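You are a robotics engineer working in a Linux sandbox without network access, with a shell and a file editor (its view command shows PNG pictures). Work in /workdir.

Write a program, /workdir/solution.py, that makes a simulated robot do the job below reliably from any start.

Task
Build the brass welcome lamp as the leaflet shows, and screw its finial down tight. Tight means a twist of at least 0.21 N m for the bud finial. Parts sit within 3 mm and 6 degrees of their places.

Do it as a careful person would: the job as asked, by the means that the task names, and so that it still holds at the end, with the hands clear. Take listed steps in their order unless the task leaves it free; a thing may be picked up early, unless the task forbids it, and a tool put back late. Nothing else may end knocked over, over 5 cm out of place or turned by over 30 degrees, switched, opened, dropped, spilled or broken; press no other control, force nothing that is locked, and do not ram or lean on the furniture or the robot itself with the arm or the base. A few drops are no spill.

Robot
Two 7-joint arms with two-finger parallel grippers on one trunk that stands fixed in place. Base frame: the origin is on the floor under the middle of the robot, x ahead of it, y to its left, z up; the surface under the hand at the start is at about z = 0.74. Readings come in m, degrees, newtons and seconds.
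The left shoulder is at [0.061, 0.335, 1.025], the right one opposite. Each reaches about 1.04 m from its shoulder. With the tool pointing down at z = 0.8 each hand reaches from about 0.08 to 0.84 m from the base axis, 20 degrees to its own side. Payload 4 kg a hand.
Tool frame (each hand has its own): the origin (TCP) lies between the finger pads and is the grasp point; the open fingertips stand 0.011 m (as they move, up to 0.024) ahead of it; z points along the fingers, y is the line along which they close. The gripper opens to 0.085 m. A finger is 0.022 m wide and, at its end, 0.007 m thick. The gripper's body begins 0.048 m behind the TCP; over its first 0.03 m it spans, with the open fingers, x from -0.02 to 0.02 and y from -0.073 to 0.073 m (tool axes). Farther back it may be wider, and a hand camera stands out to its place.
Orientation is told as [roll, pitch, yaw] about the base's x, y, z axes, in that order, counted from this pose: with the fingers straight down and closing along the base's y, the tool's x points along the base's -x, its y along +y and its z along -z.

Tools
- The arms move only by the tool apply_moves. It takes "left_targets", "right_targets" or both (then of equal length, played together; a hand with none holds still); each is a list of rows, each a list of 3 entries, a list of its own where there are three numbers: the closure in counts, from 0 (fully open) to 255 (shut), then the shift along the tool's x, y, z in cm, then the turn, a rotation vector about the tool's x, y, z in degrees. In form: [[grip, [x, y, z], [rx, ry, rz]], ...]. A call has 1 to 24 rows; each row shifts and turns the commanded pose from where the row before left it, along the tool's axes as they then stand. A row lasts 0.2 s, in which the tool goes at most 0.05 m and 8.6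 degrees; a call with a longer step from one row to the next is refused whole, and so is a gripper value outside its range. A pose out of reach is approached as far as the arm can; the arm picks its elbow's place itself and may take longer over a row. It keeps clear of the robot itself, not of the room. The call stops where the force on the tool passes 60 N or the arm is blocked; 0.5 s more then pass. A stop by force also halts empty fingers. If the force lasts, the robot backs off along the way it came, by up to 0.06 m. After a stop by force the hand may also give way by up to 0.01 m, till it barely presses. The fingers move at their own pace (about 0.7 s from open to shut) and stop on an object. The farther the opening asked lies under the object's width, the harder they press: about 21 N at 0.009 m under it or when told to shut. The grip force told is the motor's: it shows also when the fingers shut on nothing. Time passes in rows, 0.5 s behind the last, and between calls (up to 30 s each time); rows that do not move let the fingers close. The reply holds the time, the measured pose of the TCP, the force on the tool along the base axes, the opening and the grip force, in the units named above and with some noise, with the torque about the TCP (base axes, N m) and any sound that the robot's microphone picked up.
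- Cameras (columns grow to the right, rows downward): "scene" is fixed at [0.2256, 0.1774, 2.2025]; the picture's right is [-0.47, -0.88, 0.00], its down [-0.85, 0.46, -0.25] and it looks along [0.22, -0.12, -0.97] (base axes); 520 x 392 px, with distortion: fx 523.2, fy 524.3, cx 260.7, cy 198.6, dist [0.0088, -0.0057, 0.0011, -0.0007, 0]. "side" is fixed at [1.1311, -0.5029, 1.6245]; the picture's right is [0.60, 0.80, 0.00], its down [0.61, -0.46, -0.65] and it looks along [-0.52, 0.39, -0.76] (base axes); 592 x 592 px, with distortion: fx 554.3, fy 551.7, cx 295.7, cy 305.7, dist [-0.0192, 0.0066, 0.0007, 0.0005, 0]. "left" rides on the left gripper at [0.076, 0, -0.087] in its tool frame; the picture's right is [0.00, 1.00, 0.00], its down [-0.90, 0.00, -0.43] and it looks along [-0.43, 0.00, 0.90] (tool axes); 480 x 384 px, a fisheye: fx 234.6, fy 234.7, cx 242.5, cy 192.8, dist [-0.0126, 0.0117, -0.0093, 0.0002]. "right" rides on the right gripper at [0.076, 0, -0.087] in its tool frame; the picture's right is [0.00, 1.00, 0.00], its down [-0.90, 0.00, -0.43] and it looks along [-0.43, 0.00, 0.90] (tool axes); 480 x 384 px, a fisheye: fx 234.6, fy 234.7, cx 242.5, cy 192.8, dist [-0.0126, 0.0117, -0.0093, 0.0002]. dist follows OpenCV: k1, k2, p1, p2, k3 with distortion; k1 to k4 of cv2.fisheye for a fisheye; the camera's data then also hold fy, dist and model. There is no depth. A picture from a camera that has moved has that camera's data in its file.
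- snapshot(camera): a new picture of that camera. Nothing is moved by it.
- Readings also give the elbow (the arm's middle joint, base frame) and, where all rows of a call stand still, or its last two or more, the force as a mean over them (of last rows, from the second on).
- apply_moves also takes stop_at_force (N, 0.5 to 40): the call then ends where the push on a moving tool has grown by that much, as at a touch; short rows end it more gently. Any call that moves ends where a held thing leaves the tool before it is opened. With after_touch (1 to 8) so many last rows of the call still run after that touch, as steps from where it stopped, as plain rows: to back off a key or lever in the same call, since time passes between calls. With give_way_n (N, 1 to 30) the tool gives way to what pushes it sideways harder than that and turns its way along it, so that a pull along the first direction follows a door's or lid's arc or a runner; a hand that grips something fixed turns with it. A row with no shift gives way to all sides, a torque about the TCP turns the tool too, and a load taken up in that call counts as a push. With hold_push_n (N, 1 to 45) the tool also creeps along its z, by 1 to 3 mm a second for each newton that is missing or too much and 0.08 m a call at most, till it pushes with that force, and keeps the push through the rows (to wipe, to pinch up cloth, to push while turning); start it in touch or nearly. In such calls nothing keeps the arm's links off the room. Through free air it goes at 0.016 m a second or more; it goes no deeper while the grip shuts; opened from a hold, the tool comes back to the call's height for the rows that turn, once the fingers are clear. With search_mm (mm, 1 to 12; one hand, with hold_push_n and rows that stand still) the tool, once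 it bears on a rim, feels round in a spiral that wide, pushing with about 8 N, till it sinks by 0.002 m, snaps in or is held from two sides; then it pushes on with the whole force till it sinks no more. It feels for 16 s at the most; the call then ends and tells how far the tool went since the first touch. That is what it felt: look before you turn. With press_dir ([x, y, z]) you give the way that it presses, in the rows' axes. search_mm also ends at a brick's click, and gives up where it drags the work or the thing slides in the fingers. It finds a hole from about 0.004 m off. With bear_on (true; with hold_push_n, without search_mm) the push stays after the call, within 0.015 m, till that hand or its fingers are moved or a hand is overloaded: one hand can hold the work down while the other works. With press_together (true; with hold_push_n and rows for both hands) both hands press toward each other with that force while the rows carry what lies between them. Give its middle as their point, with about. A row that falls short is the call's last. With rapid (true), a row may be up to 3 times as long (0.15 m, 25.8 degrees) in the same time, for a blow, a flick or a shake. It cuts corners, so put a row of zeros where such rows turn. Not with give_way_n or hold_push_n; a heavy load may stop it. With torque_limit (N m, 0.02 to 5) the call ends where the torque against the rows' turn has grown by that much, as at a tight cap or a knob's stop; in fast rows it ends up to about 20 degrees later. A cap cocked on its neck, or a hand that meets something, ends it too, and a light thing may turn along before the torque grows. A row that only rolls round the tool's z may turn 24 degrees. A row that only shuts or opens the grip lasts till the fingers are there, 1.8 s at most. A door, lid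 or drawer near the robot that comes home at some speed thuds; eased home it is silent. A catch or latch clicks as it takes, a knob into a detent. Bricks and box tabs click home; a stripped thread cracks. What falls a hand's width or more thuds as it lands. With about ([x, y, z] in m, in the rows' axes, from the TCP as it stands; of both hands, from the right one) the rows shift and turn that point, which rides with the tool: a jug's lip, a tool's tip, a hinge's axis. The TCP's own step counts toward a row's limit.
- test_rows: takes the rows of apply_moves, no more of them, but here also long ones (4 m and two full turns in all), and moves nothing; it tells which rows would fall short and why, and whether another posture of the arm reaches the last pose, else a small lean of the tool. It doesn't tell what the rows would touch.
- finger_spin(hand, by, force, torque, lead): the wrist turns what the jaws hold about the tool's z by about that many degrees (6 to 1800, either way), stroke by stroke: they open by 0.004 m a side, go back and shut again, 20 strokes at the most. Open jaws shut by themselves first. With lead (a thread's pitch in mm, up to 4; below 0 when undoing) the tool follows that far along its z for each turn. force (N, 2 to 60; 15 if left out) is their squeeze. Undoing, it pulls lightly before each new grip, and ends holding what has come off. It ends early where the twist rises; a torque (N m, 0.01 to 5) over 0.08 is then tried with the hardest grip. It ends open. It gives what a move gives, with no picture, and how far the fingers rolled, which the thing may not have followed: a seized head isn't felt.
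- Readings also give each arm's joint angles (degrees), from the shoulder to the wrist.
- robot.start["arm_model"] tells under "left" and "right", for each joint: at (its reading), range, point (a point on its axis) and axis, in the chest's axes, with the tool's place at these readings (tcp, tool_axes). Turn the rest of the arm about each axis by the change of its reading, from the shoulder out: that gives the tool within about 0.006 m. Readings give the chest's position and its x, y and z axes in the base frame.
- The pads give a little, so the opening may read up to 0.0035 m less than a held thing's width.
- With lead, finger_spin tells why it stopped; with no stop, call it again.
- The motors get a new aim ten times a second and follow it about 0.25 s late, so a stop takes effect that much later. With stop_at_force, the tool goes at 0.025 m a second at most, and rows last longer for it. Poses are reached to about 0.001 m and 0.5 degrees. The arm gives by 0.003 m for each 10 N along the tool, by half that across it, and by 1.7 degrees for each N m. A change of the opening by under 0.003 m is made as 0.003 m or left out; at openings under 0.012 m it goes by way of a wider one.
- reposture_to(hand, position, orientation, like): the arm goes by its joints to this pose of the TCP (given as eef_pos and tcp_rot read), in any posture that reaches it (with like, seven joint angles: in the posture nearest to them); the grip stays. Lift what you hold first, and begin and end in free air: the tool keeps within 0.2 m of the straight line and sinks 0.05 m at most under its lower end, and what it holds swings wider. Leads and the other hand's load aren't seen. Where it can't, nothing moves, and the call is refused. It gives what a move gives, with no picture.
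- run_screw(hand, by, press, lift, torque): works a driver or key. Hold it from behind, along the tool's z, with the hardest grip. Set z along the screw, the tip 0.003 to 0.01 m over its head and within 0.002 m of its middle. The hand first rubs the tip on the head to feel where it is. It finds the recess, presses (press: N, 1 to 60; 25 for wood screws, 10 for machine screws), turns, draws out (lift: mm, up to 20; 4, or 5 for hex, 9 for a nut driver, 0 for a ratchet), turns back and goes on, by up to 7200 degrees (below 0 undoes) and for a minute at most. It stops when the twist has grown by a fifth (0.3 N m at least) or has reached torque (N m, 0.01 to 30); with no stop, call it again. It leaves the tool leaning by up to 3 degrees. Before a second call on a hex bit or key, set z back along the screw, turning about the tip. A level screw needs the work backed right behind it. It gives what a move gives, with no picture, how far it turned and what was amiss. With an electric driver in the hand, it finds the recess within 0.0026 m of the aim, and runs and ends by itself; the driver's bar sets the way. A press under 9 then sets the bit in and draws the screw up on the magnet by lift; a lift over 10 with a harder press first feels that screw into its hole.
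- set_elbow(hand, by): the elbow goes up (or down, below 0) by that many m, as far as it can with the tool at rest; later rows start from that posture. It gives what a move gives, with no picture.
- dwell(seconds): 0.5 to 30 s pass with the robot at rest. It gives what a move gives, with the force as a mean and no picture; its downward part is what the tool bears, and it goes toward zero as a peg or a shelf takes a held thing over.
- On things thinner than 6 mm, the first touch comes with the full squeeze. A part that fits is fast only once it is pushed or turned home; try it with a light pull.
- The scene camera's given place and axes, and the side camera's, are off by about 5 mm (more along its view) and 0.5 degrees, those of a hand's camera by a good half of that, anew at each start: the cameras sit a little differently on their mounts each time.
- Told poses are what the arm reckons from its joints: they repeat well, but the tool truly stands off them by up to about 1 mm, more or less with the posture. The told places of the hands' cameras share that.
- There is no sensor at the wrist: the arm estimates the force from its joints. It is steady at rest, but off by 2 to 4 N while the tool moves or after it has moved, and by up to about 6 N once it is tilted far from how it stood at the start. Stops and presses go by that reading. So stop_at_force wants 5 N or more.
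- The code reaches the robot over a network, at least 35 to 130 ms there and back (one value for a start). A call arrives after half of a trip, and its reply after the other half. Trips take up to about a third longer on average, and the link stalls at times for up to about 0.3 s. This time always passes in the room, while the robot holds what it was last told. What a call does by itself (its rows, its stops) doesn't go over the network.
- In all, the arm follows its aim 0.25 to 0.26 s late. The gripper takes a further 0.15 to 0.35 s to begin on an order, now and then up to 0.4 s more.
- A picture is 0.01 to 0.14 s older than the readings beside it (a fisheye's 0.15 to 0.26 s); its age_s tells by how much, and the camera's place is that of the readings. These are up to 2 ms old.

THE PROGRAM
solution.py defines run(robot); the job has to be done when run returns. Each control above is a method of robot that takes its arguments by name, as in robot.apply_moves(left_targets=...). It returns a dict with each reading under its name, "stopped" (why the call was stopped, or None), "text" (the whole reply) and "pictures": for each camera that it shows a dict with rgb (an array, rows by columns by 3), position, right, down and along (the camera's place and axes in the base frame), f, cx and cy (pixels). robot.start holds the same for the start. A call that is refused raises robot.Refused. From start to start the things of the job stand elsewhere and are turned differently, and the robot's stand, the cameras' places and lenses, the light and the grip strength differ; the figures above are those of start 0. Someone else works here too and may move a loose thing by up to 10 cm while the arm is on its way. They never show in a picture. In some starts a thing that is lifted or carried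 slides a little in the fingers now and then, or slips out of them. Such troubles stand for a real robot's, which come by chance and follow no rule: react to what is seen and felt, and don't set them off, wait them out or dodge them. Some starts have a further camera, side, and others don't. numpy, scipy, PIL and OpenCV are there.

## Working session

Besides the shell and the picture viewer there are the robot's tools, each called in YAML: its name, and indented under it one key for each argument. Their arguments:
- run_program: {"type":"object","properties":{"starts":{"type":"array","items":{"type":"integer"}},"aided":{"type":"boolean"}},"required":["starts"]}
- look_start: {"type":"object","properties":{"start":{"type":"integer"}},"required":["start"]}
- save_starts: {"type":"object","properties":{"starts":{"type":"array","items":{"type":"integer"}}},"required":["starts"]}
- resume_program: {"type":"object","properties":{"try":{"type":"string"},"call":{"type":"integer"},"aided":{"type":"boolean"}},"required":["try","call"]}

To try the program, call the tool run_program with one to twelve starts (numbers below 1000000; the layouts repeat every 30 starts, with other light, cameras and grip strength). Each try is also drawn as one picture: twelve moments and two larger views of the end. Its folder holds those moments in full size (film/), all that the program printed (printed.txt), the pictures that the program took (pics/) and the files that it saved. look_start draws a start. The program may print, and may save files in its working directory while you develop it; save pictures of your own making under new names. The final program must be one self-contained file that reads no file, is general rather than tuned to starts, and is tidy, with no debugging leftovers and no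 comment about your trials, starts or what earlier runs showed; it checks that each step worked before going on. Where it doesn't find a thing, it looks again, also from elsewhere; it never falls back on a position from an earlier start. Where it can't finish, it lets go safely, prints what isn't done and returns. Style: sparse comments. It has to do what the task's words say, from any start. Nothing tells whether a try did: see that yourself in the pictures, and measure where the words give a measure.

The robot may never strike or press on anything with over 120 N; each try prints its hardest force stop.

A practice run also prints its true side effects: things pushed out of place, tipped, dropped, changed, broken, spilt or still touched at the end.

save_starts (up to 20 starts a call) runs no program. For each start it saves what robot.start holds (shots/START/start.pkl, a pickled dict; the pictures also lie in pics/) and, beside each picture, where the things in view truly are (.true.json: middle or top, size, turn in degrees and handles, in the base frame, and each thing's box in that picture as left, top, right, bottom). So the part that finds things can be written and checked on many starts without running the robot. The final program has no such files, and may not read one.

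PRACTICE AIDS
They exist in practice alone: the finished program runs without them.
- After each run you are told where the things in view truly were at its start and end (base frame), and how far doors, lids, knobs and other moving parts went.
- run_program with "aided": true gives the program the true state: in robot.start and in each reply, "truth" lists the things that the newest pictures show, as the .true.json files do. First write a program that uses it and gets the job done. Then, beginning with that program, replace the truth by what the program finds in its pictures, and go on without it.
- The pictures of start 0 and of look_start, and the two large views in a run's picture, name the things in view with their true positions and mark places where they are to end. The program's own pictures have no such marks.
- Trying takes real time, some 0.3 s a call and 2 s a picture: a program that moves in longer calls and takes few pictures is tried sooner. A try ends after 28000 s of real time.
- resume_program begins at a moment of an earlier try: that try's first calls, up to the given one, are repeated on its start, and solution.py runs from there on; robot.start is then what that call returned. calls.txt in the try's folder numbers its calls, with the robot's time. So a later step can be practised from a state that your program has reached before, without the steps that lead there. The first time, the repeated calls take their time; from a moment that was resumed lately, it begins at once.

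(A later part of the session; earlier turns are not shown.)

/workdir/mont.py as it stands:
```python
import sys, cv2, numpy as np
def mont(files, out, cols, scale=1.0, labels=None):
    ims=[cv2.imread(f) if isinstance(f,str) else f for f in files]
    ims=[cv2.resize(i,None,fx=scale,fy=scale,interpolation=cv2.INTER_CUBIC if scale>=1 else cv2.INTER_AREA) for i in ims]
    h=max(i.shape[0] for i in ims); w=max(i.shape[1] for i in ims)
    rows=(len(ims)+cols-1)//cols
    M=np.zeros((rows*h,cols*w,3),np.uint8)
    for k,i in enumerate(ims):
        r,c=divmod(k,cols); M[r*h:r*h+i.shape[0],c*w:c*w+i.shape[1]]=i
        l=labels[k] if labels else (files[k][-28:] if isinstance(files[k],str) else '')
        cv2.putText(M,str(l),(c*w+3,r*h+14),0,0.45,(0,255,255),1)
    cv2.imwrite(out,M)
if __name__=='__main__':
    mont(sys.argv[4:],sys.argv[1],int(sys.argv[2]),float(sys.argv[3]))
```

View /workdir/v/a.png

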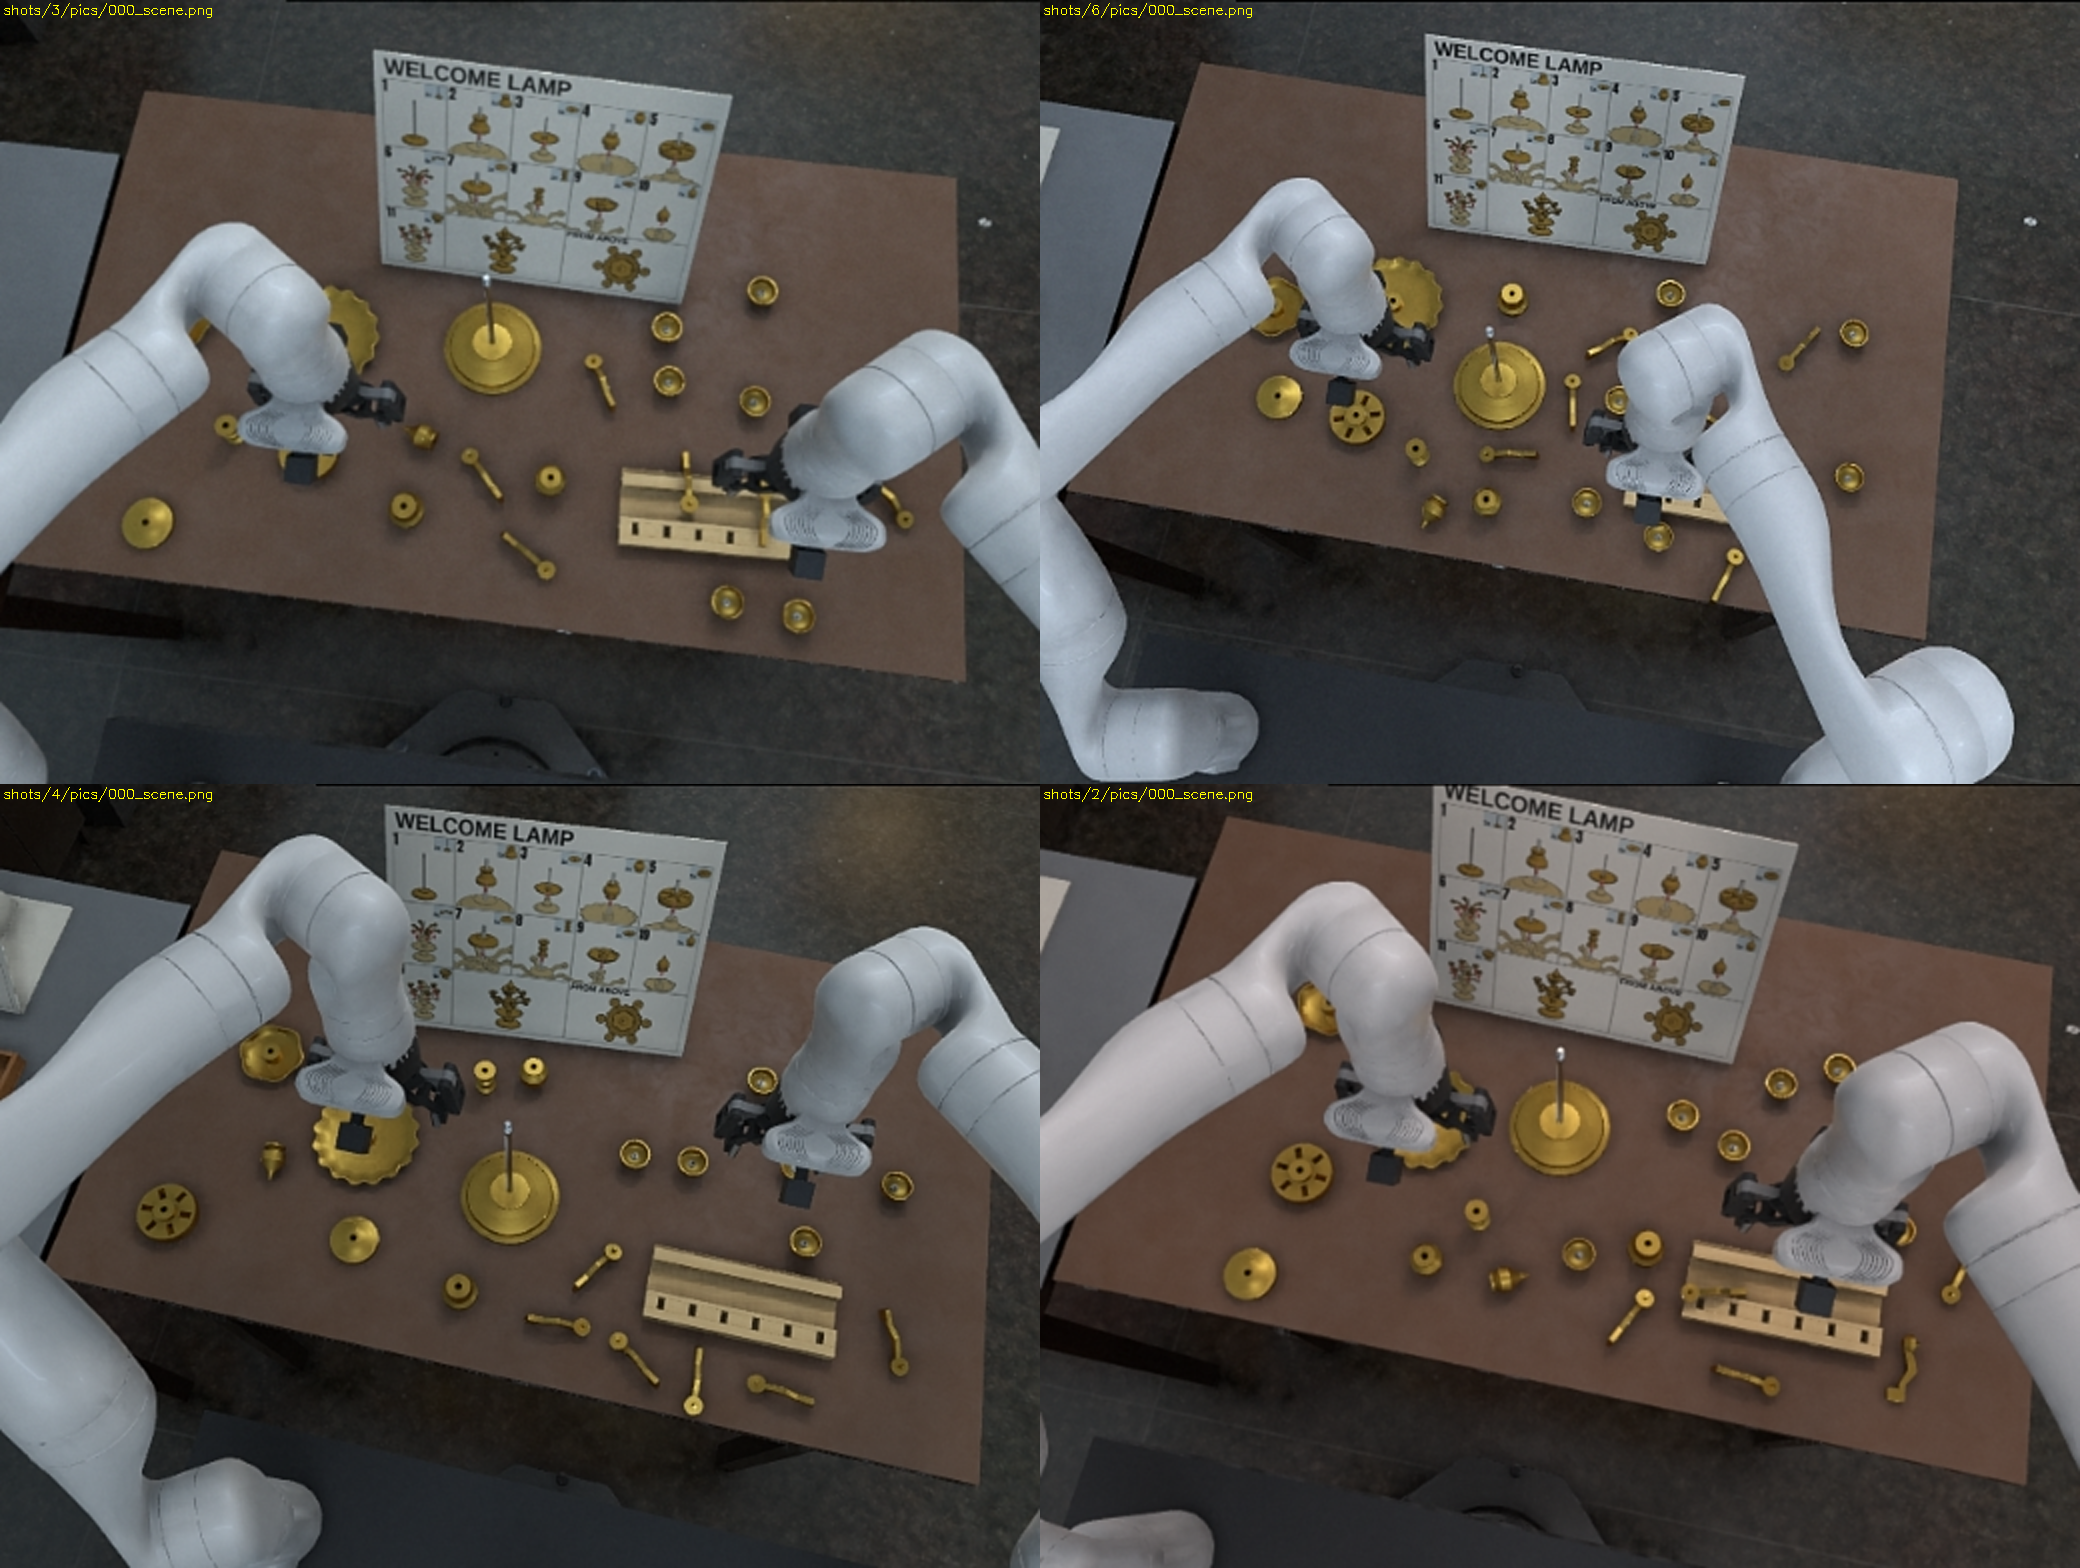

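```bash
cd /workdir; cat > geo.py <<'E'
import numpy as np, cv2, json, pickle
from scipy.spatial.transform import Rotation as Rot
class Cam:
    def __init__(s,p):
        s.p=np.array(p['position'],float); s.R=np.array([p['right'],p['down'],p['along']],float).T
        u,_,v=np.linalg.svd(s.R); s.R=u@v
        s.K=np.array([[p['f'],0,p['cx']],[0,p['fy'],p['cy']],[0,0,1.]]); s.d=np.array(p['dist'],float); s.fish=p['model']=='fisheye'
        s.rgb=p.get('rgb')
    def proj(s,P):
        P=np.asarray(P,float); q=(P-s.p)@s.R
        if s.fish:
            r=np.hypot(q[...,0],q[...,1])+1e-12; t=np.arctan2(r,q[...,2]); t2=t*t; k=s.d
            g=t*(1+t2*(k[0]+t2*(k[1]+t2*(k[2]+t2*k[3]))))/r; x=q[...,0]*g; y=q[...,1]*g
        else:
            a=q[...,0]/q[...,2]; b=q[...,1]/q[...,2]; r2=a*a+b*b; k=s.d; g=1+r2*(k[0]+r2*(k[1]+r2*k[4]))
            x=a*g+2*k[2]*a*b+k[3]*(r2+2*a*a); y=b*g+k[2]*(r2+2*b*b)+2*k[3]*a*b
        return np.stack([x*s.K[0,0]+s.K[0,2],y*s.K[1,1]+s.K[1,2]],-1)
    def ray(s,uv):
        uv=np.asarray(uv,float); sh=uv.shape[:-1]; u=uv.reshape(-1,2)
        if s.fish:
            x=(u[:,0]-s.K[0,2])/s.K[0,0]; y=(u[:,1]-s.K[1,2])/s.K[1,1]; rd=np.hypot(x,y)+1e-12; t=rd.copy(); k=s.d
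            for _ in range(8):
                t2=t*t; t=rd/(1+t2*(k[0]+t2*(k[1]+t2*(k[2]+t2*k[3]))))
            d=np.stack([x/rd*np.sin(t),y/rd*np.sin(t),np.cos(t)],-1)
        else:
            n=cv2.undistortPoints(u.reshape(-1,1,2),s.K,s.d).reshape(-1,2); d=np.c_[n,np.ones(len(n))]; d/=np.linalg.norm(d,axis=1)[:,None]
        return (d@s.R.T).reshape(sh+(3,))
    def at_z(s,uv,z):
        d=s.ray(uv); return s.p+d*((z-s.p[2])/d[...,2])[...,None]
def load(path):
    p=json.load(open(path.replace('.png','.json'))); p['rgb']=cv2.imread(path)[...,::-1].copy(); return Cam(p)
def tri(obs):
    A=np.zeros((3,3)); b=np.zeros(3)
    for c,uv in obs:
        d=c.ray(np.array(uv,float)); M=np.eye(3)-np.outer(d,d); A+=M; b+=M@c.p
    return np.linalg.solve(A,b)
E
python3 -c "
from geo import *
a=load('shots/0/pics/000_scene.png'); b=load('shots/0/pics/000_side.png')
print(a.at_z(np.array([[164,141],[291,88]]),0.745))
print(b.at_z(np.array([[666/2.2,1070/2.2],[1060/2.2,802/2.2],[832/2.2,1300/2.2],[1243/2.2,968/2.2]]),0.745))
print(tri([(a,(127,55)),(b,(1302/2.2+5,742/2.2))]))
for z in [.9,.95,1,1.05]: print(z,b.at_z(np.array([838/2.2,1104/2.2]),z),a.at_z(np.array([127,55]),z))
"

```

```text
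[[ 0.85271823  0.16585236  0.745     ]
 [ 0.82469807 -0.24927186  0.745     ]]
[[ 0.85210762 -0.27951382  0.745     ]
 [ 0.86668249  0.13955258  0.745     ]
 [ 1.04247169 -0.28709381  0.745     ]
 [ 1.05913426  0.13320007  0.745     ]]
[1.00868443 0.14702564 0.97743712]
0.9 [ 0.97990064 -0.24920375  0.9       ] [1.06298408 0.14786649 0.9       ]
0.95 [ 0.99033538 -0.26671212  0.95      ] [1.03083882 0.14900021 0.95      ]
1 [ 1.00077012 -0.28422049  1.        ] [0.99869356 0.15013393 1.        ]
1.05 [ 1.01120485 -0.30172886  1.05      ] [0.9665483  0.15126766 1.05      ]
```

```bash
cd /workdir; cat > base.py <<'E'
import numpy as np, cv2, math, time, pickle
from scipy.spatial.transform import Rotation as Rot
R0=np.diag([-1.,1.,-1.])
def rpy(r,p,y): return Rot.from_euler('xyz',[r,p,y],degrees=True).as_matrix()@R0
class Bot:
    def __init__(s,robot):
        s.r=robot; s.last=robot.start; s.grip={'left':0,'right':0}; s.n=0
    def pose(s,h): return np.array(s.last[h+'_eef_pos']), rpy(*s.last[h+'_tcp_rot'])
    def rows(s,h,p,R,step=0.045,turn=8.0,start=None,grip=None):
        p0,Ra=start or s.pose(h); p=np.array(p,float)
        rv=Rot.from_matrix(Ra.T@R).as_rotvec()
        n=max(1,math.ceil(np.linalg.norm(p-p0)/step),math.ceil(np.degrees(np.linalg.norm(rv))/turn))
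        out=[]
        for i in range(n):
            Ri=Ra@Rot.from_rotvec(rv*i/n).as_matrix()
            out.append([s.grip[h] if grip is None else grip,(Ri.T@(p-p0)/n*100).tolist(),np.degrees(rv/n).tolist()])
        return out
    def play(s,h,rows,**k):
        for i in range(0,len(rows),24):
            t=time.time()
            s.last=s.r.apply_moves(**{h+'_targets':rows[i:i+24]},**k)
            L=s.last
            print('mv',h,len(rows),'t',L['time'],L[h+'_eef_pos'],L[h+'_tcp_rot'],'F',L[h+'_ft_force'],'M',L[h+'_moment'],'w',L[h+'_width'],L[h+'_gripper_force'],L['stopped'],list(L.get('pictures',{})),round(time.time()-t,2))
            if s.last['stopped']: break
        return s.last
    def go(s,h,p,R,step=0.045,turn=8.0,**k):
        return s.play(h,s.rows(h,p,R,step,turn),**k)
    def snap(s,c):
        t=time.time(); r=s.r.snapshot(camera=c); print('snap',c,round(time.time()-t,2)); return r['pictures'][c]
    def hold(s,h,g,n=1):
        s.grip[h]=g; return s.play(h,[[g,[0,0,0],[0,0,0]]]*n)
E
cat > ex1.py <<'E'
def run(robot):
    b=Bot(robot)
    b.go('right',[0.45,-0.45,1.1],rpy(0,0,0))
    print(b.last['text']); print(b.last.keys())
    up=np.array([0.5,0,0.866]); n=np.array([-0.866,0,0.5])
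    b.go('left',[0.6,0.1,1.12],rpy(0,-35,0))
    R=rpy(0,-35,0)
    for v in (0.28,0.20,0.12):
        for y in (0.08,-0.01,-0.1,-0.2)[::1 if v!=0.20 else -1]:
            c=np.array([0.858,y,0.745])+up*v+n*0.16
            b.go('left',c-R@np.array([0.076,0,-0.087]),R)
            b.snap('left')
    print(b.last['text'])
E
cat base.py ex1.py > solution.py
```

```text
(no output)
```

run_program:
  starts: [0]

```text
start 0: the program ran to its end; ended at 23 s after 26 calls; force stops 0; side effects: none; picture: runs/004_start0/film.png
truly, at the start (base frame, m): lamp foot middle [0.683, -0.118, 0.858], turned 89.0 degrees; bell sleeve middle [0.716, 0.008, 0.758], turned 82.0 degrees; large drip dish middle [0.654, 0.178, 0.749], turned -70.0 degrees; ball sleeve middle [0.564, -0.039, 0.76], turned -37.0 degrees; arm hub middle [0.559, 0.363, 0.752], turned -52.0 degrees; lamp arm middle [0.447, -0.259, 0.75], turned 179.0 degrees; oil cup middle [0.798, 0.048, 0.753], turned -26.0 degrees; lamp arm middle [0.69, -0.394, 0.75], turned -22.0 degrees; oil cup middle [0.637, -0.233, 0.753], turned 130.0 degrees; lamp arm middle [0.439, -0.356, 0.75], turned 125.0 degrees; oil cup middle [0.646, -0.311, 0.753], turned -49.0 degrees; lamp arm middle [0.55, -0.517, 0.75], turned -101.0 degrees; oil cup middle [0.72, -0.308, 0.753], turned -68.0 degrees; lamp arm middle [0.539, -0.322, 0.756], turned -77.0 degrees; oil cup middle [0.795, -0.256, 0.753], turned 114.0 degrees; lamp arm middle [0.707, -0.539, 0.75], turned 78.0 degrees
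truly, at the end (base frame, m): lamp foot middle [0.683, -0.118, 0.858], turned 89.0 degrees; bell sleeve middle [0.716, 0.008, 0.758], turned 82.0 degrees; large drip dish middle [0.654, 0.178, 0.749], turned -70.0 degrees; ball sleeve middle [0.564, -0.039, 0.76], turned -37.0 degrees; arm hub middle [0.559, 0.363, 0.752], turned -52.0 degrees; lamp arm middle [0.447, -0.259, 0.75], turned 179.0 degrees; oil cup middle [0.798, 0.048, 0.753], turned -26.0 degrees; lamp arm middle [0.69, -0.394, 0.75], turned -22.0 degrees; oil cup middle [0.637, -0.233, 0.753], turned 130.0 degrees; lamp arm middle [0.439, -0.356, 0.75], turned 125.0 degrees; oil cup middle [0.646, -0.311, 0.753], turned -49.0 degrees; lamp arm middle [0.55, -0.517, 0.75], turned -101.0 degrees; oil cup middle [0.72, -0.308, 0.753], turned -68.0 degrees; lamp arm middle [0.539, -0.322, 0.756], turned -77.0 degrees; oil cup middle [0.795, -0.256, 0.753], turned 114.0 degrees; lamp arm middle [0.707, -0.539, 0.75], turned 78.0 degrees
.72
mv left 4 t 7.6 [0.8702, 0.0844, 1.0611] [-0.2, -35.6, 0.1] F [-2.1, 1.1, -2.2] M [-0.17, -0.26, -0.15] w 0.0853 0.1 None [] 0.33
snap left 0.41
mv left 5 t 9.0 [0.8713, 0.0812, 1.0602] [-0.3, -35.8, 0.1] F [-2.8, -0.1, 0.1] M [-0.12, -0.21, -0.05] w 0.0853 0.0 None [] 0.41
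snap left 0.42
mv left 7 t 10.2 [0.8709, 0.0781, 1.0595] [-0.3, -35.9, 0.1] F [-2.1, 0.4, -0.7] M [-0.07, -0.16, -0.07] w 0.0853 0.0 None [] 0.36
snap left 0.44
mv left 7 t 11.8 [0.8711, 0.0685, 1.0558] [-0.6, -36.3, 0.2] F [-2.0, 0.9, -0.3] M [-0.17, -0.09, -0.07] w 0.0853 0.1 None [] 0.64
snap left 0.54
mv left 5 t 13.3 [0.8724, 0.0613, 1.0507] [-0.4, -36.6, 0.0] F [-1.4, 0.6, -0.3] M [-0.05, -0.09, -0.15] w 0.0853 0.1 None [] 0.59
snap left 0.44
mv left 3 t 14.9 [0.8752, 0.0564, 1.043] [-0.6, -37.0, 0.1] F [-0.6, -0.9, -1.1] M [0.02, -0.07, 0.0] w 0.0853 0.1 None [] 0.51
snap left 0.49
mv left 3 t 15.9 [0.8812, 0.0589, 1.0354] [-0.7, -37.1, 0.2] F [-3.4, -1.4, -0.5] M [0.05, -0.2, 0.1] w 0.0853 0.1 None [] 0.41
snap left 0.44
mv left 4 t 17.9 [0.8914, 0.0806, 0.9009] [0.2, -34.9, -0.3] F [-1.7, -0.1, -1.3] M [-0.03, -0.07, -0.07] w 0.0853 0.0 None [] 0.55
snap left 0.51
mv left 3 t 20.0 [0.8891, 0.0106, 0.9001] [-0.3, -35.2, -0.2] F [-1.6, -0.4, -2.3] M [-0.07, -0.13, -0.01] w 0.0853 0.2 None [] 0.65
snap left 0.49
mv left 3 t 21.2 [0.8878, 0.0067, 0.9007] [-0.4, -35.3, -0.2] F [-1.1, 0.3, -1.5] M [-0.06, -0.01, -0.04] w 0.0853 0.0 None [] 0.35
snap left 0.42
mv left 5 t 22.6 [0.8867, 0.002, 0.8996] [-0.5, -35.5, -0.2] F [-0.5, 0.1, -1.0] M [-0.07, 0.06, -0.08] w 0.0853 0.1 None [] 0.42
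snap left 0.4
time: 22.6
left_eef_pos: [0.8867, 0.002, 0.8996]
left_tcp_rot: [-0.5, -35.5, -0.2]
left_ft_force: [-0.5, 0.1, -1.0]
left_moment: [-0.07, 0.06, -0.08]
left_width: 0.0853
left_gripper_force: 0.1
left_joint angles: [26.5, 79.8, -13.0, 1.1, 28.9, 67.2, 151.6]
left_elbow: [0.4331, 0.1498, 1.101]
left hand out of reach, approached as far as the arm can: row 1 (row 1: joint 4 at its end (1 is at the shoulder); short by 0.037 m and 0.0 degrees)
right_eef_pos: [0.4508, -0.4492, 1.0999]
right_tcp_rot: [0.0, -0.1, 0.0]
right_ft_force: [-0.5, 0.8, 0.7]
right_moment: [-0.03, 0.02, -0.02]
right_width: 0.0853
right_gripper_force: 0.0
right_joint angles: [31.1, 21.6, 71.4, 83.2, -20.5, 89.5, -140.8]
right_elbow: [0.2031, -0.2549, 1.414]
left joints allow a turn about the tool's z of: [20.0, -320.0]
chest position: [0.0001, 0.0, 1.0249]
chest axes: [[1.0, 0.0, 0.0], [0.0, 1.0, 0.0], [0.0, 0.0, 1.0]]
```

```bash
cd /workdir; ls -R runs/004_start0 | head -70; cat runs/004_start0/calls.txt | head; head -20 runs/004_start0/printed.txt; python3 mont.py v/a.png 4 1 runs/004_start0/pics/*left.png
```

```text
runs/004_start0:
calls.txt
film
film.png
pics
printed.txt
solution.py

runs/004_start0/film:
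00_0s.png
01_0s.png
02_7s.png
03_7s.png
04_7s.png
05_12s.png
06_12s.png
07_18s.png
08_18s.png
09_18s.png
10_23s.png
11_23s.png

runs/004_start0/pics:
000_left.json
000_left.png
000_right.json
000_right.png
000_scene.json
000_scene.png
000_side.json
000_side.png
005_left.json
005_left.png
007_left.json
007_left.png
009_left.json
009_left.png
011_left.json
011_left.png
014_left.json
014_left.png
016_left.json
016_left.png
018_left.json
018_left.png
020_left.json
020_left.png
023_left.json
023_left.png
025_left.json
025_left.png
027_left.json
027_left.png
029_left.json
029_left.png
1 2.0 s apply_moves
2 3.7 s apply_moves
3 6.5 s apply_moves
4 6.7 s snapshot
5 7.6 s apply_moves
6 7.8 s snapshot
7 9.0 s apply_moves
8 9.1 s snapshot
9 10.2 s apply_moves
10 10.3 s snapshot
mv right 3 t 2.0 [0.4506, -0.4491, 1.1] [0.0, -0.1, -0.1] F [0.8, 0.7, 0.2] M [0.08, 0.18, -0.08] w 0.0853 0.1 None [] 0.58
time: 2.0
left_eef_pos: [0.4484, 0.1022, 1.064]
left_tcp_rot: [0.0, 0.0, -0.1]
left_ft_force: [0.8, 0.3, -0.4]
left_moment: [-0.05, 0.19, -0.09]
left_width: 0.0853
left_gripper_force: 0.0
left_joint angles: [11.6, 21.8, -28.1, 78.7, 10.2, 81.9, 140.7]
left_elbow: [0.2121, 0.3048, 1.4159]
right_eef_pos: [0.4506, -0.4491, 1.1]
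right_tcp_rot: [0.0, -0.1, -0.1]
right_ft_force: [0.8, 0.7, 0.2]
right_moment: [0.08, 0.18, -0.08]
right_width: 0.0853
right_gripper_force: 0.1
right_joint angles: [31.1, 21.6, 71.4, 83.3, -20.5, 89.5, -140.9]
right_elbow: [0.2019, -0.2549, 1.414]
right joints allow a turn about the tool's z of: [60.0, -340.0]
chest position: [0.0001, 0.0, 1.0249]
```

View /workdir/v/a.png

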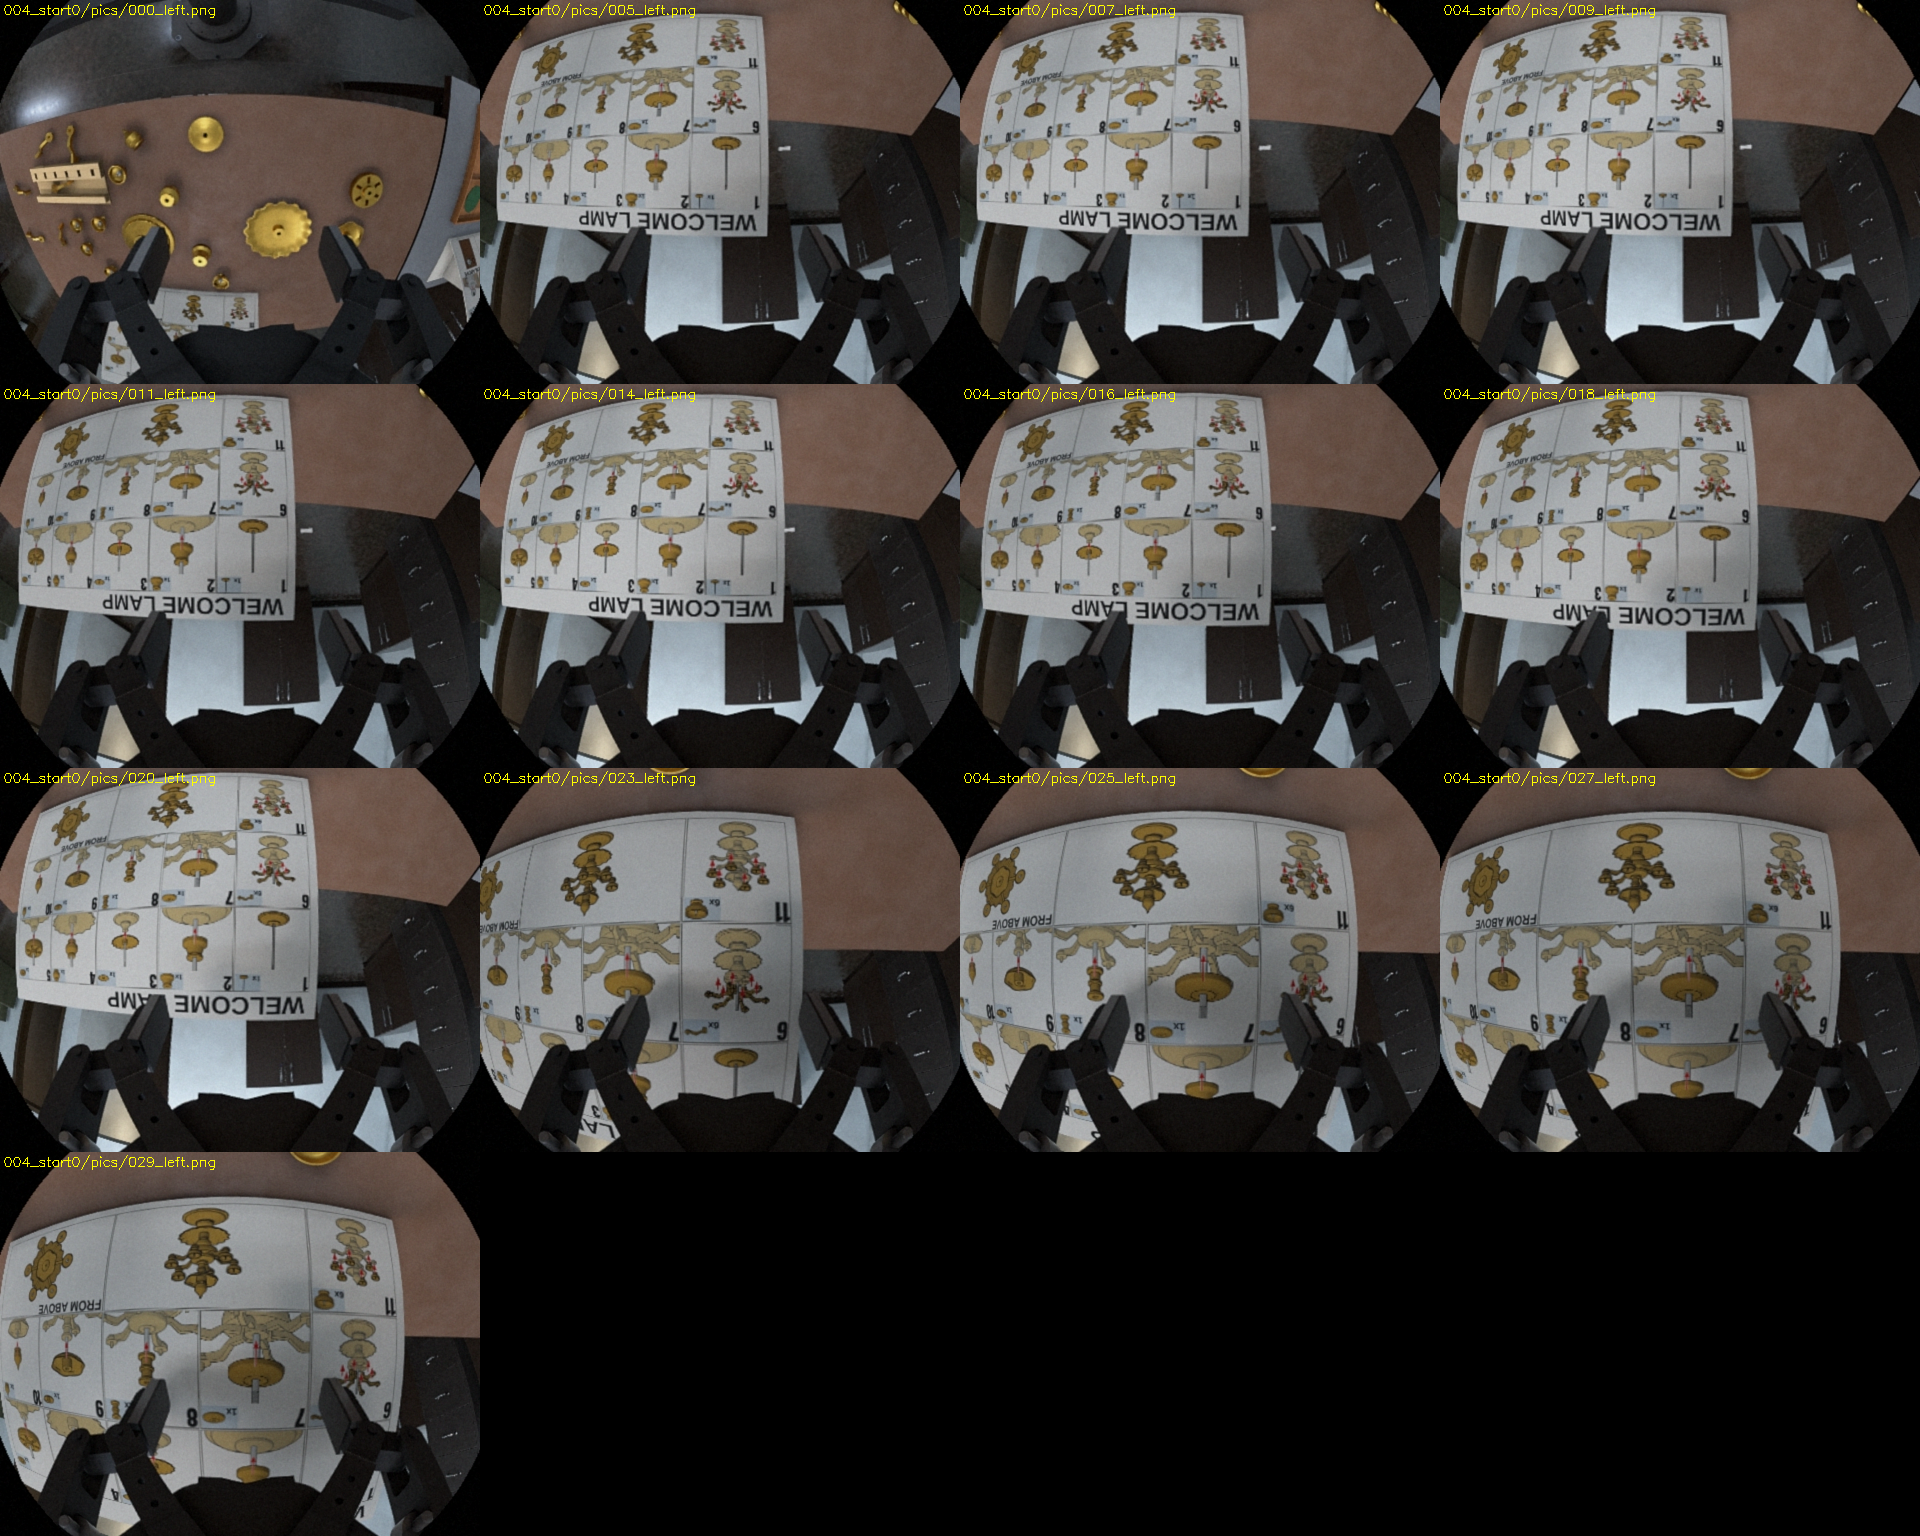

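```bash
cd /workdir; python3 -c "
from geo import *
a=load('runs/004_start0/pics/005_left.png'); b=load('runs/004_start0/pics/029_left.png'); c=load('runs/004_start0/pics/020_left.png');d=load('runs/004_start0/pics/023_left.png')
print(tri([(a,(762-480,14)),(b,(392,1219-1152)),(d,(795-480,818-768))]))
print(tri([(a,(767-480,236)),(c,(315,1018-768))]))
"
cat > ex1.py <<'E'
def run(robot):
    b=Bot(robot)
    b.go('right',[0.45,-0.45,1.1],rpy(0,0,0))
    up=np.array([0.5,0,0.866]); n=np.array([-0.866,0,0.5])
    R=rpy(0,-60,0)
    for h,ys,home in (('left',(0.09,0.01,-0.06),[0.55,0.35,1.12]),('right',(-0.23,-0.15,-0.07),[0.55,-0.45,1.12])):
        b.go(h,[0.75,ys[0],1.12],R)
        for v in (0.21,0.125,0.04):
            for y in ys[::1 if v!=0.125 else -1]:
                c=np.array([0.858,y,0.745])+up*v+n*0.13
                if v<0.1: 
                    R=rpy(0,-45,0); c=c+n*0.015+up*0.02
                b.go(h,c-R@np.array([0.076,0,-0.087]),R)
                b.hold(h,0)
                b.snap(h)
        b.go(h,[0.85,ys[0],1.12],R)
        b.go(h,home,rpy(0,0,0))
        R=rpy(0,-60,0)
    print(b.last['text'])
E
cat base.py ex1.py > solution.py
```

```text
[0.86019371 0.1392208  0.74450826]
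[1.02029765 0.13784799 0.99955226]
```

run_program:
  starts: [0]

```text
start 0: the program ran to its end; ended at 59 s after 61 calls; force stops 0; side effects: none; picture: runs/005_start0/film.png
truly, at the start (base frame, m): lamp foot middle [0.683, -0.118, 0.858], turned 89.0 degrees; bell sleeve middle [0.716, 0.008, 0.758], turned 82.0 degrees; large drip dish middle [0.654, 0.178, 0.749], turned -70.0 degrees; ball sleeve middle [0.564, -0.039, 0.76], turned -37.0 degrees; arm hub middle [0.559, 0.363, 0.752], turned -52.0 degrees; lamp arm middle [0.447, -0.259, 0.75], turned 179.0 degrees; oil cup middle [0.798, 0.048, 0.753], turned -26.0 degrees; lamp arm middle [0.69, -0.394, 0.75], turned -22.0 degrees; oil cup middle [0.637, -0.233, 0.753], turned 130.0 degrees; lamp arm middle [0.439, -0.356, 0.75], turned 125.0 degrees; oil cup middle [0.646, -0.311, 0.753], turned -49.0 degrees; lamp arm middle [0.55, -0.517, 0.75], turned -101.0 degrees; oil cup middle [0.72, -0.308, 0.753], turned -68.0 degrees; lamp arm middle [0.539, -0.322, 0.756], turned -77.0 degrees; oil cup middle [0.795, -0.256, 0.753], turned 114.0 degrees; lamp arm middle [0.707, -0.539, 0.75], turned 78.0 degrees
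truly, at the end (base frame, m): lamp foot middle [0.683, -0.118, 0.858], turned 89.0 degrees; bell sleeve middle [0.716, 0.008, 0.758], turned 82.0 degrees; large drip dish middle [0.654, 0.178, 0.749], turned -70.0 degrees; ball sleeve middle [0.564, -0.039, 0.76], turned -37.0 degrees; arm hub middle [0.559, 0.363, 0.752], turned -52.0 degrees; lamp arm middle [0.447, -0.259, 0.75], turned 179.0 degrees; oil cup middle [0.798, 0.048, 0.753], turned -26.0 degrees; lamp arm middle [0.69, -0.394, 0.75], turned -22.0 degrees; oil cup middle [0.637, -0.233, 0.753], turned 130.0 degrees; lamp arm middle [0.439, -0.356, 0.75], turned 125.0 degrees; oil cup middle [0.646, -0.311, 0.753], turned -49.0 degrees; lamp arm middle [0.55, -0.517, 0.75], turned -101.0 degrees; oil cup middle [0.72, -0.308, 0.753], turned -68.0 degrees; lamp arm middle [0.539, -0.322, 0.756], turned -77.0 degrees; oil cup middle [0.795, -0.256, 0.753], turned 114.0 degrees; lamp arm middle [0.707, -0.539, 0.75], turned 78.0 degrees
-0.0707, 0.9407] [0.2, -59.9, 0.1] F [-1.0, 3.5, 1.5] M [-0.21, 0.27, -0.24] w 0.0853 0.0 None [] 0.29
snap right 0.48
mv right 2 t 43.7 [0.9218, -0.1497, 0.9406] [-0.1, -60.0, 0.3] F [0.4, 3.2, 2.4] M [-0.27, 0.27, -0.25] w 0.0853 0.1 None [] 0.43
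mv right 1 t 44.6 [0.9217, -0.1494, 0.9404] [-0.2, -60.0, 0.3] F [0.2, 3.2, 2.4] M [-0.26, 0.27, -0.25] w 0.0853 0.0 None [] 0.33
snap right 0.56
mv right 2 t 45.9 [0.9214, -0.2304, 0.9406] [0.5, -60.3, -0.4] F [-1.2, 3.4, 1.3] M [-0.31, 0.13, -0.22] w 0.0853 0.1 None [] 0.45
mv right 1 t 46.7 [0.9214, -0.2301, 0.9407] [0.4, -60.2, -0.4] F [-1.3, 3.3, 1.3] M [-0.28, 0.12, -0.2] w 0.0853 0.1 None [] 0.29
snap right 0.48
mv right 3 t 48.3 [0.8769, -0.2299, 0.8608] [-0.1, -45.2, 0.1] F [-0.5, 3.2, 1.9] M [-0.2, 0.23, -0.17] w 0.0853 0.0 None [] 0.45
mv right 1 t 49.1 [0.8772, -0.23, 0.8617] [-0.1, -45.2, 0.1] F [-0.5, 3.1, 2.1] M [-0.19, 0.25, -0.17] w 0.0853 0.0 None [] 0.27
snap right 0.48
mv right 2 t 51.0 [0.8779, -0.1498, 0.8624] [0.2, -44.8, -0.2] F [0.0, 2.8, 0.2] M [-0.19, 0.01, -0.3] w 0.0853 0.1 None [] 0.54
mv right 1 t 52.6 [0.8778, -0.1499, 0.8611] [0.2, -44.7, -0.2] F [-0.1, 2.2, 0.3] M [-0.13, 0.04, -0.17] w 0.0853 0.1 None [] 0.66
snap right 0.63
mv right 2 t 53.8 [0.878, -0.0712, 0.8616] [-0.6, -44.8, 0.3] F [-0.8, 2.5, 2.2] M [-0.17, 0.2, -0.17] w 0.0853 0.0 None [] 0.36
mv right 1 t 54.6 [0.8778, -0.0702, 0.8619] [-0.4, -44.9, 0.4] F [-0.7, 1.6, 2.0] M [-0.07, 0.18, -0.05] w 0.0853 0.2 None [] 0.27
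snap right 0.51
mv right 7 t 56.8 [0.8488, -0.2306, 1.1193] [0.3, -45.1, 0.0] F [-1.5, 3.3, 2.4] M [-0.29, 0.21, -0.25] w 0.0853 0.0 None [] 0.63
mv right 9 t 59.2 [0.5492, -0.4483, 1.1204] [0.0, -0.3, -0.1] F [0.3, 0.0, 1.0] M [0.12, 0.2, 0.05] w 0.0853 0.0 None [] 0.86
time: 59.2
left_eef_pos: [0.5486, 0.3491, 1.12]
left_tcp_rot: [0.0, -0.1, -0.1]
left_ft_force: [0.3, -0.9, -0.2]
left_moment: [0.16, 0.12, -0.06]
left_width: 0.0853
left_gripper_force: 0.2
left_joint angles: [-22.7, 29.0, -39.2, 60.4, 18.0, 96.0, 169.3]
left_elbow: [0.2421, 0.4141, 1.3951]
right_eef_pos: [0.5492, -0.4483, 1.1204]
right_tcp_rot: [0.0, -0.3, -0.1]
right_ft_force: [0.3, 0.0, 1.0]
right_moment: [0.12, 0.2, 0.05]
right_width: 0.0853
right_gripper_force: 0.0
right_joint angles: [20.3, 41.3, 83.1, 59.8, -43.8, 107.8, -135.9]
right_elbow: [0.3291, -0.2419, 1.337]
right joints allow a turn about the tool's z of: [40.0, -340.0]
chest position: [0.0001, 0.0, 1.0249]
chest axes: [[1.0, 0.0, 0.0], [0.0, 1.0, 0.0], [0.0, 0.0, 1.0]]
```

```bash
cd /workdir; cat > leaf.py <<'E'
from geo import *
import glob
o=np.array([0.8602,0.1392,0.7445]); up=np.array([0.16,-0.0014,0.255]); up/=np.linalg.norm(up); rt=np.array([-0.0146,-0.419,0]); rt-=up*(rt@up); rt/=np.linalg.norm(rt)
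s=0.0002
U,V=np.meshgrid(np.arange(0,0.42,s),np.arange(0.3,0,-s))
P=o+U[...,None]*rt+V[...,None]*up
best=np.full(U.shape,1e9); M=np.zeros(U.shape+(3,),np.uint8)
cells=[]
for f in sorted(glob.glob('runs/005_start0/pics/*.png'))[4:]:
    c=load(f); uv=c.proj(P).astype(np.float32)
    I=cv2.remap(c.rgb,uv[...,0],uv[...,1],cv2.INTER_CUBIC)
    d=np.linalg.norm(P-c.p,axis=-1)+((uv[...,1]>220)|(uv[...,1]<10))*1
    cells.append((I,d))
for r,(v0,v1) in enumerate(((0,0.113),(0.113,0.205),(0.205,0.3))):
    for k in range(5):
        sl=(slice(int(v0/s),int(v1/s)),slice(int(k*0.084/s),int((k+1)*0.084/s)))
        I,d=min(cells,key=lambda c:c[1][sl].mean()); M[sl]=np.clip(I[sl]*(200/np.percentile(I[sl],80)),0,255)
cv2.imwrite('v/a.png',M[...,::-1])
E
python3 leaf.py
```

```text
(no output)
```

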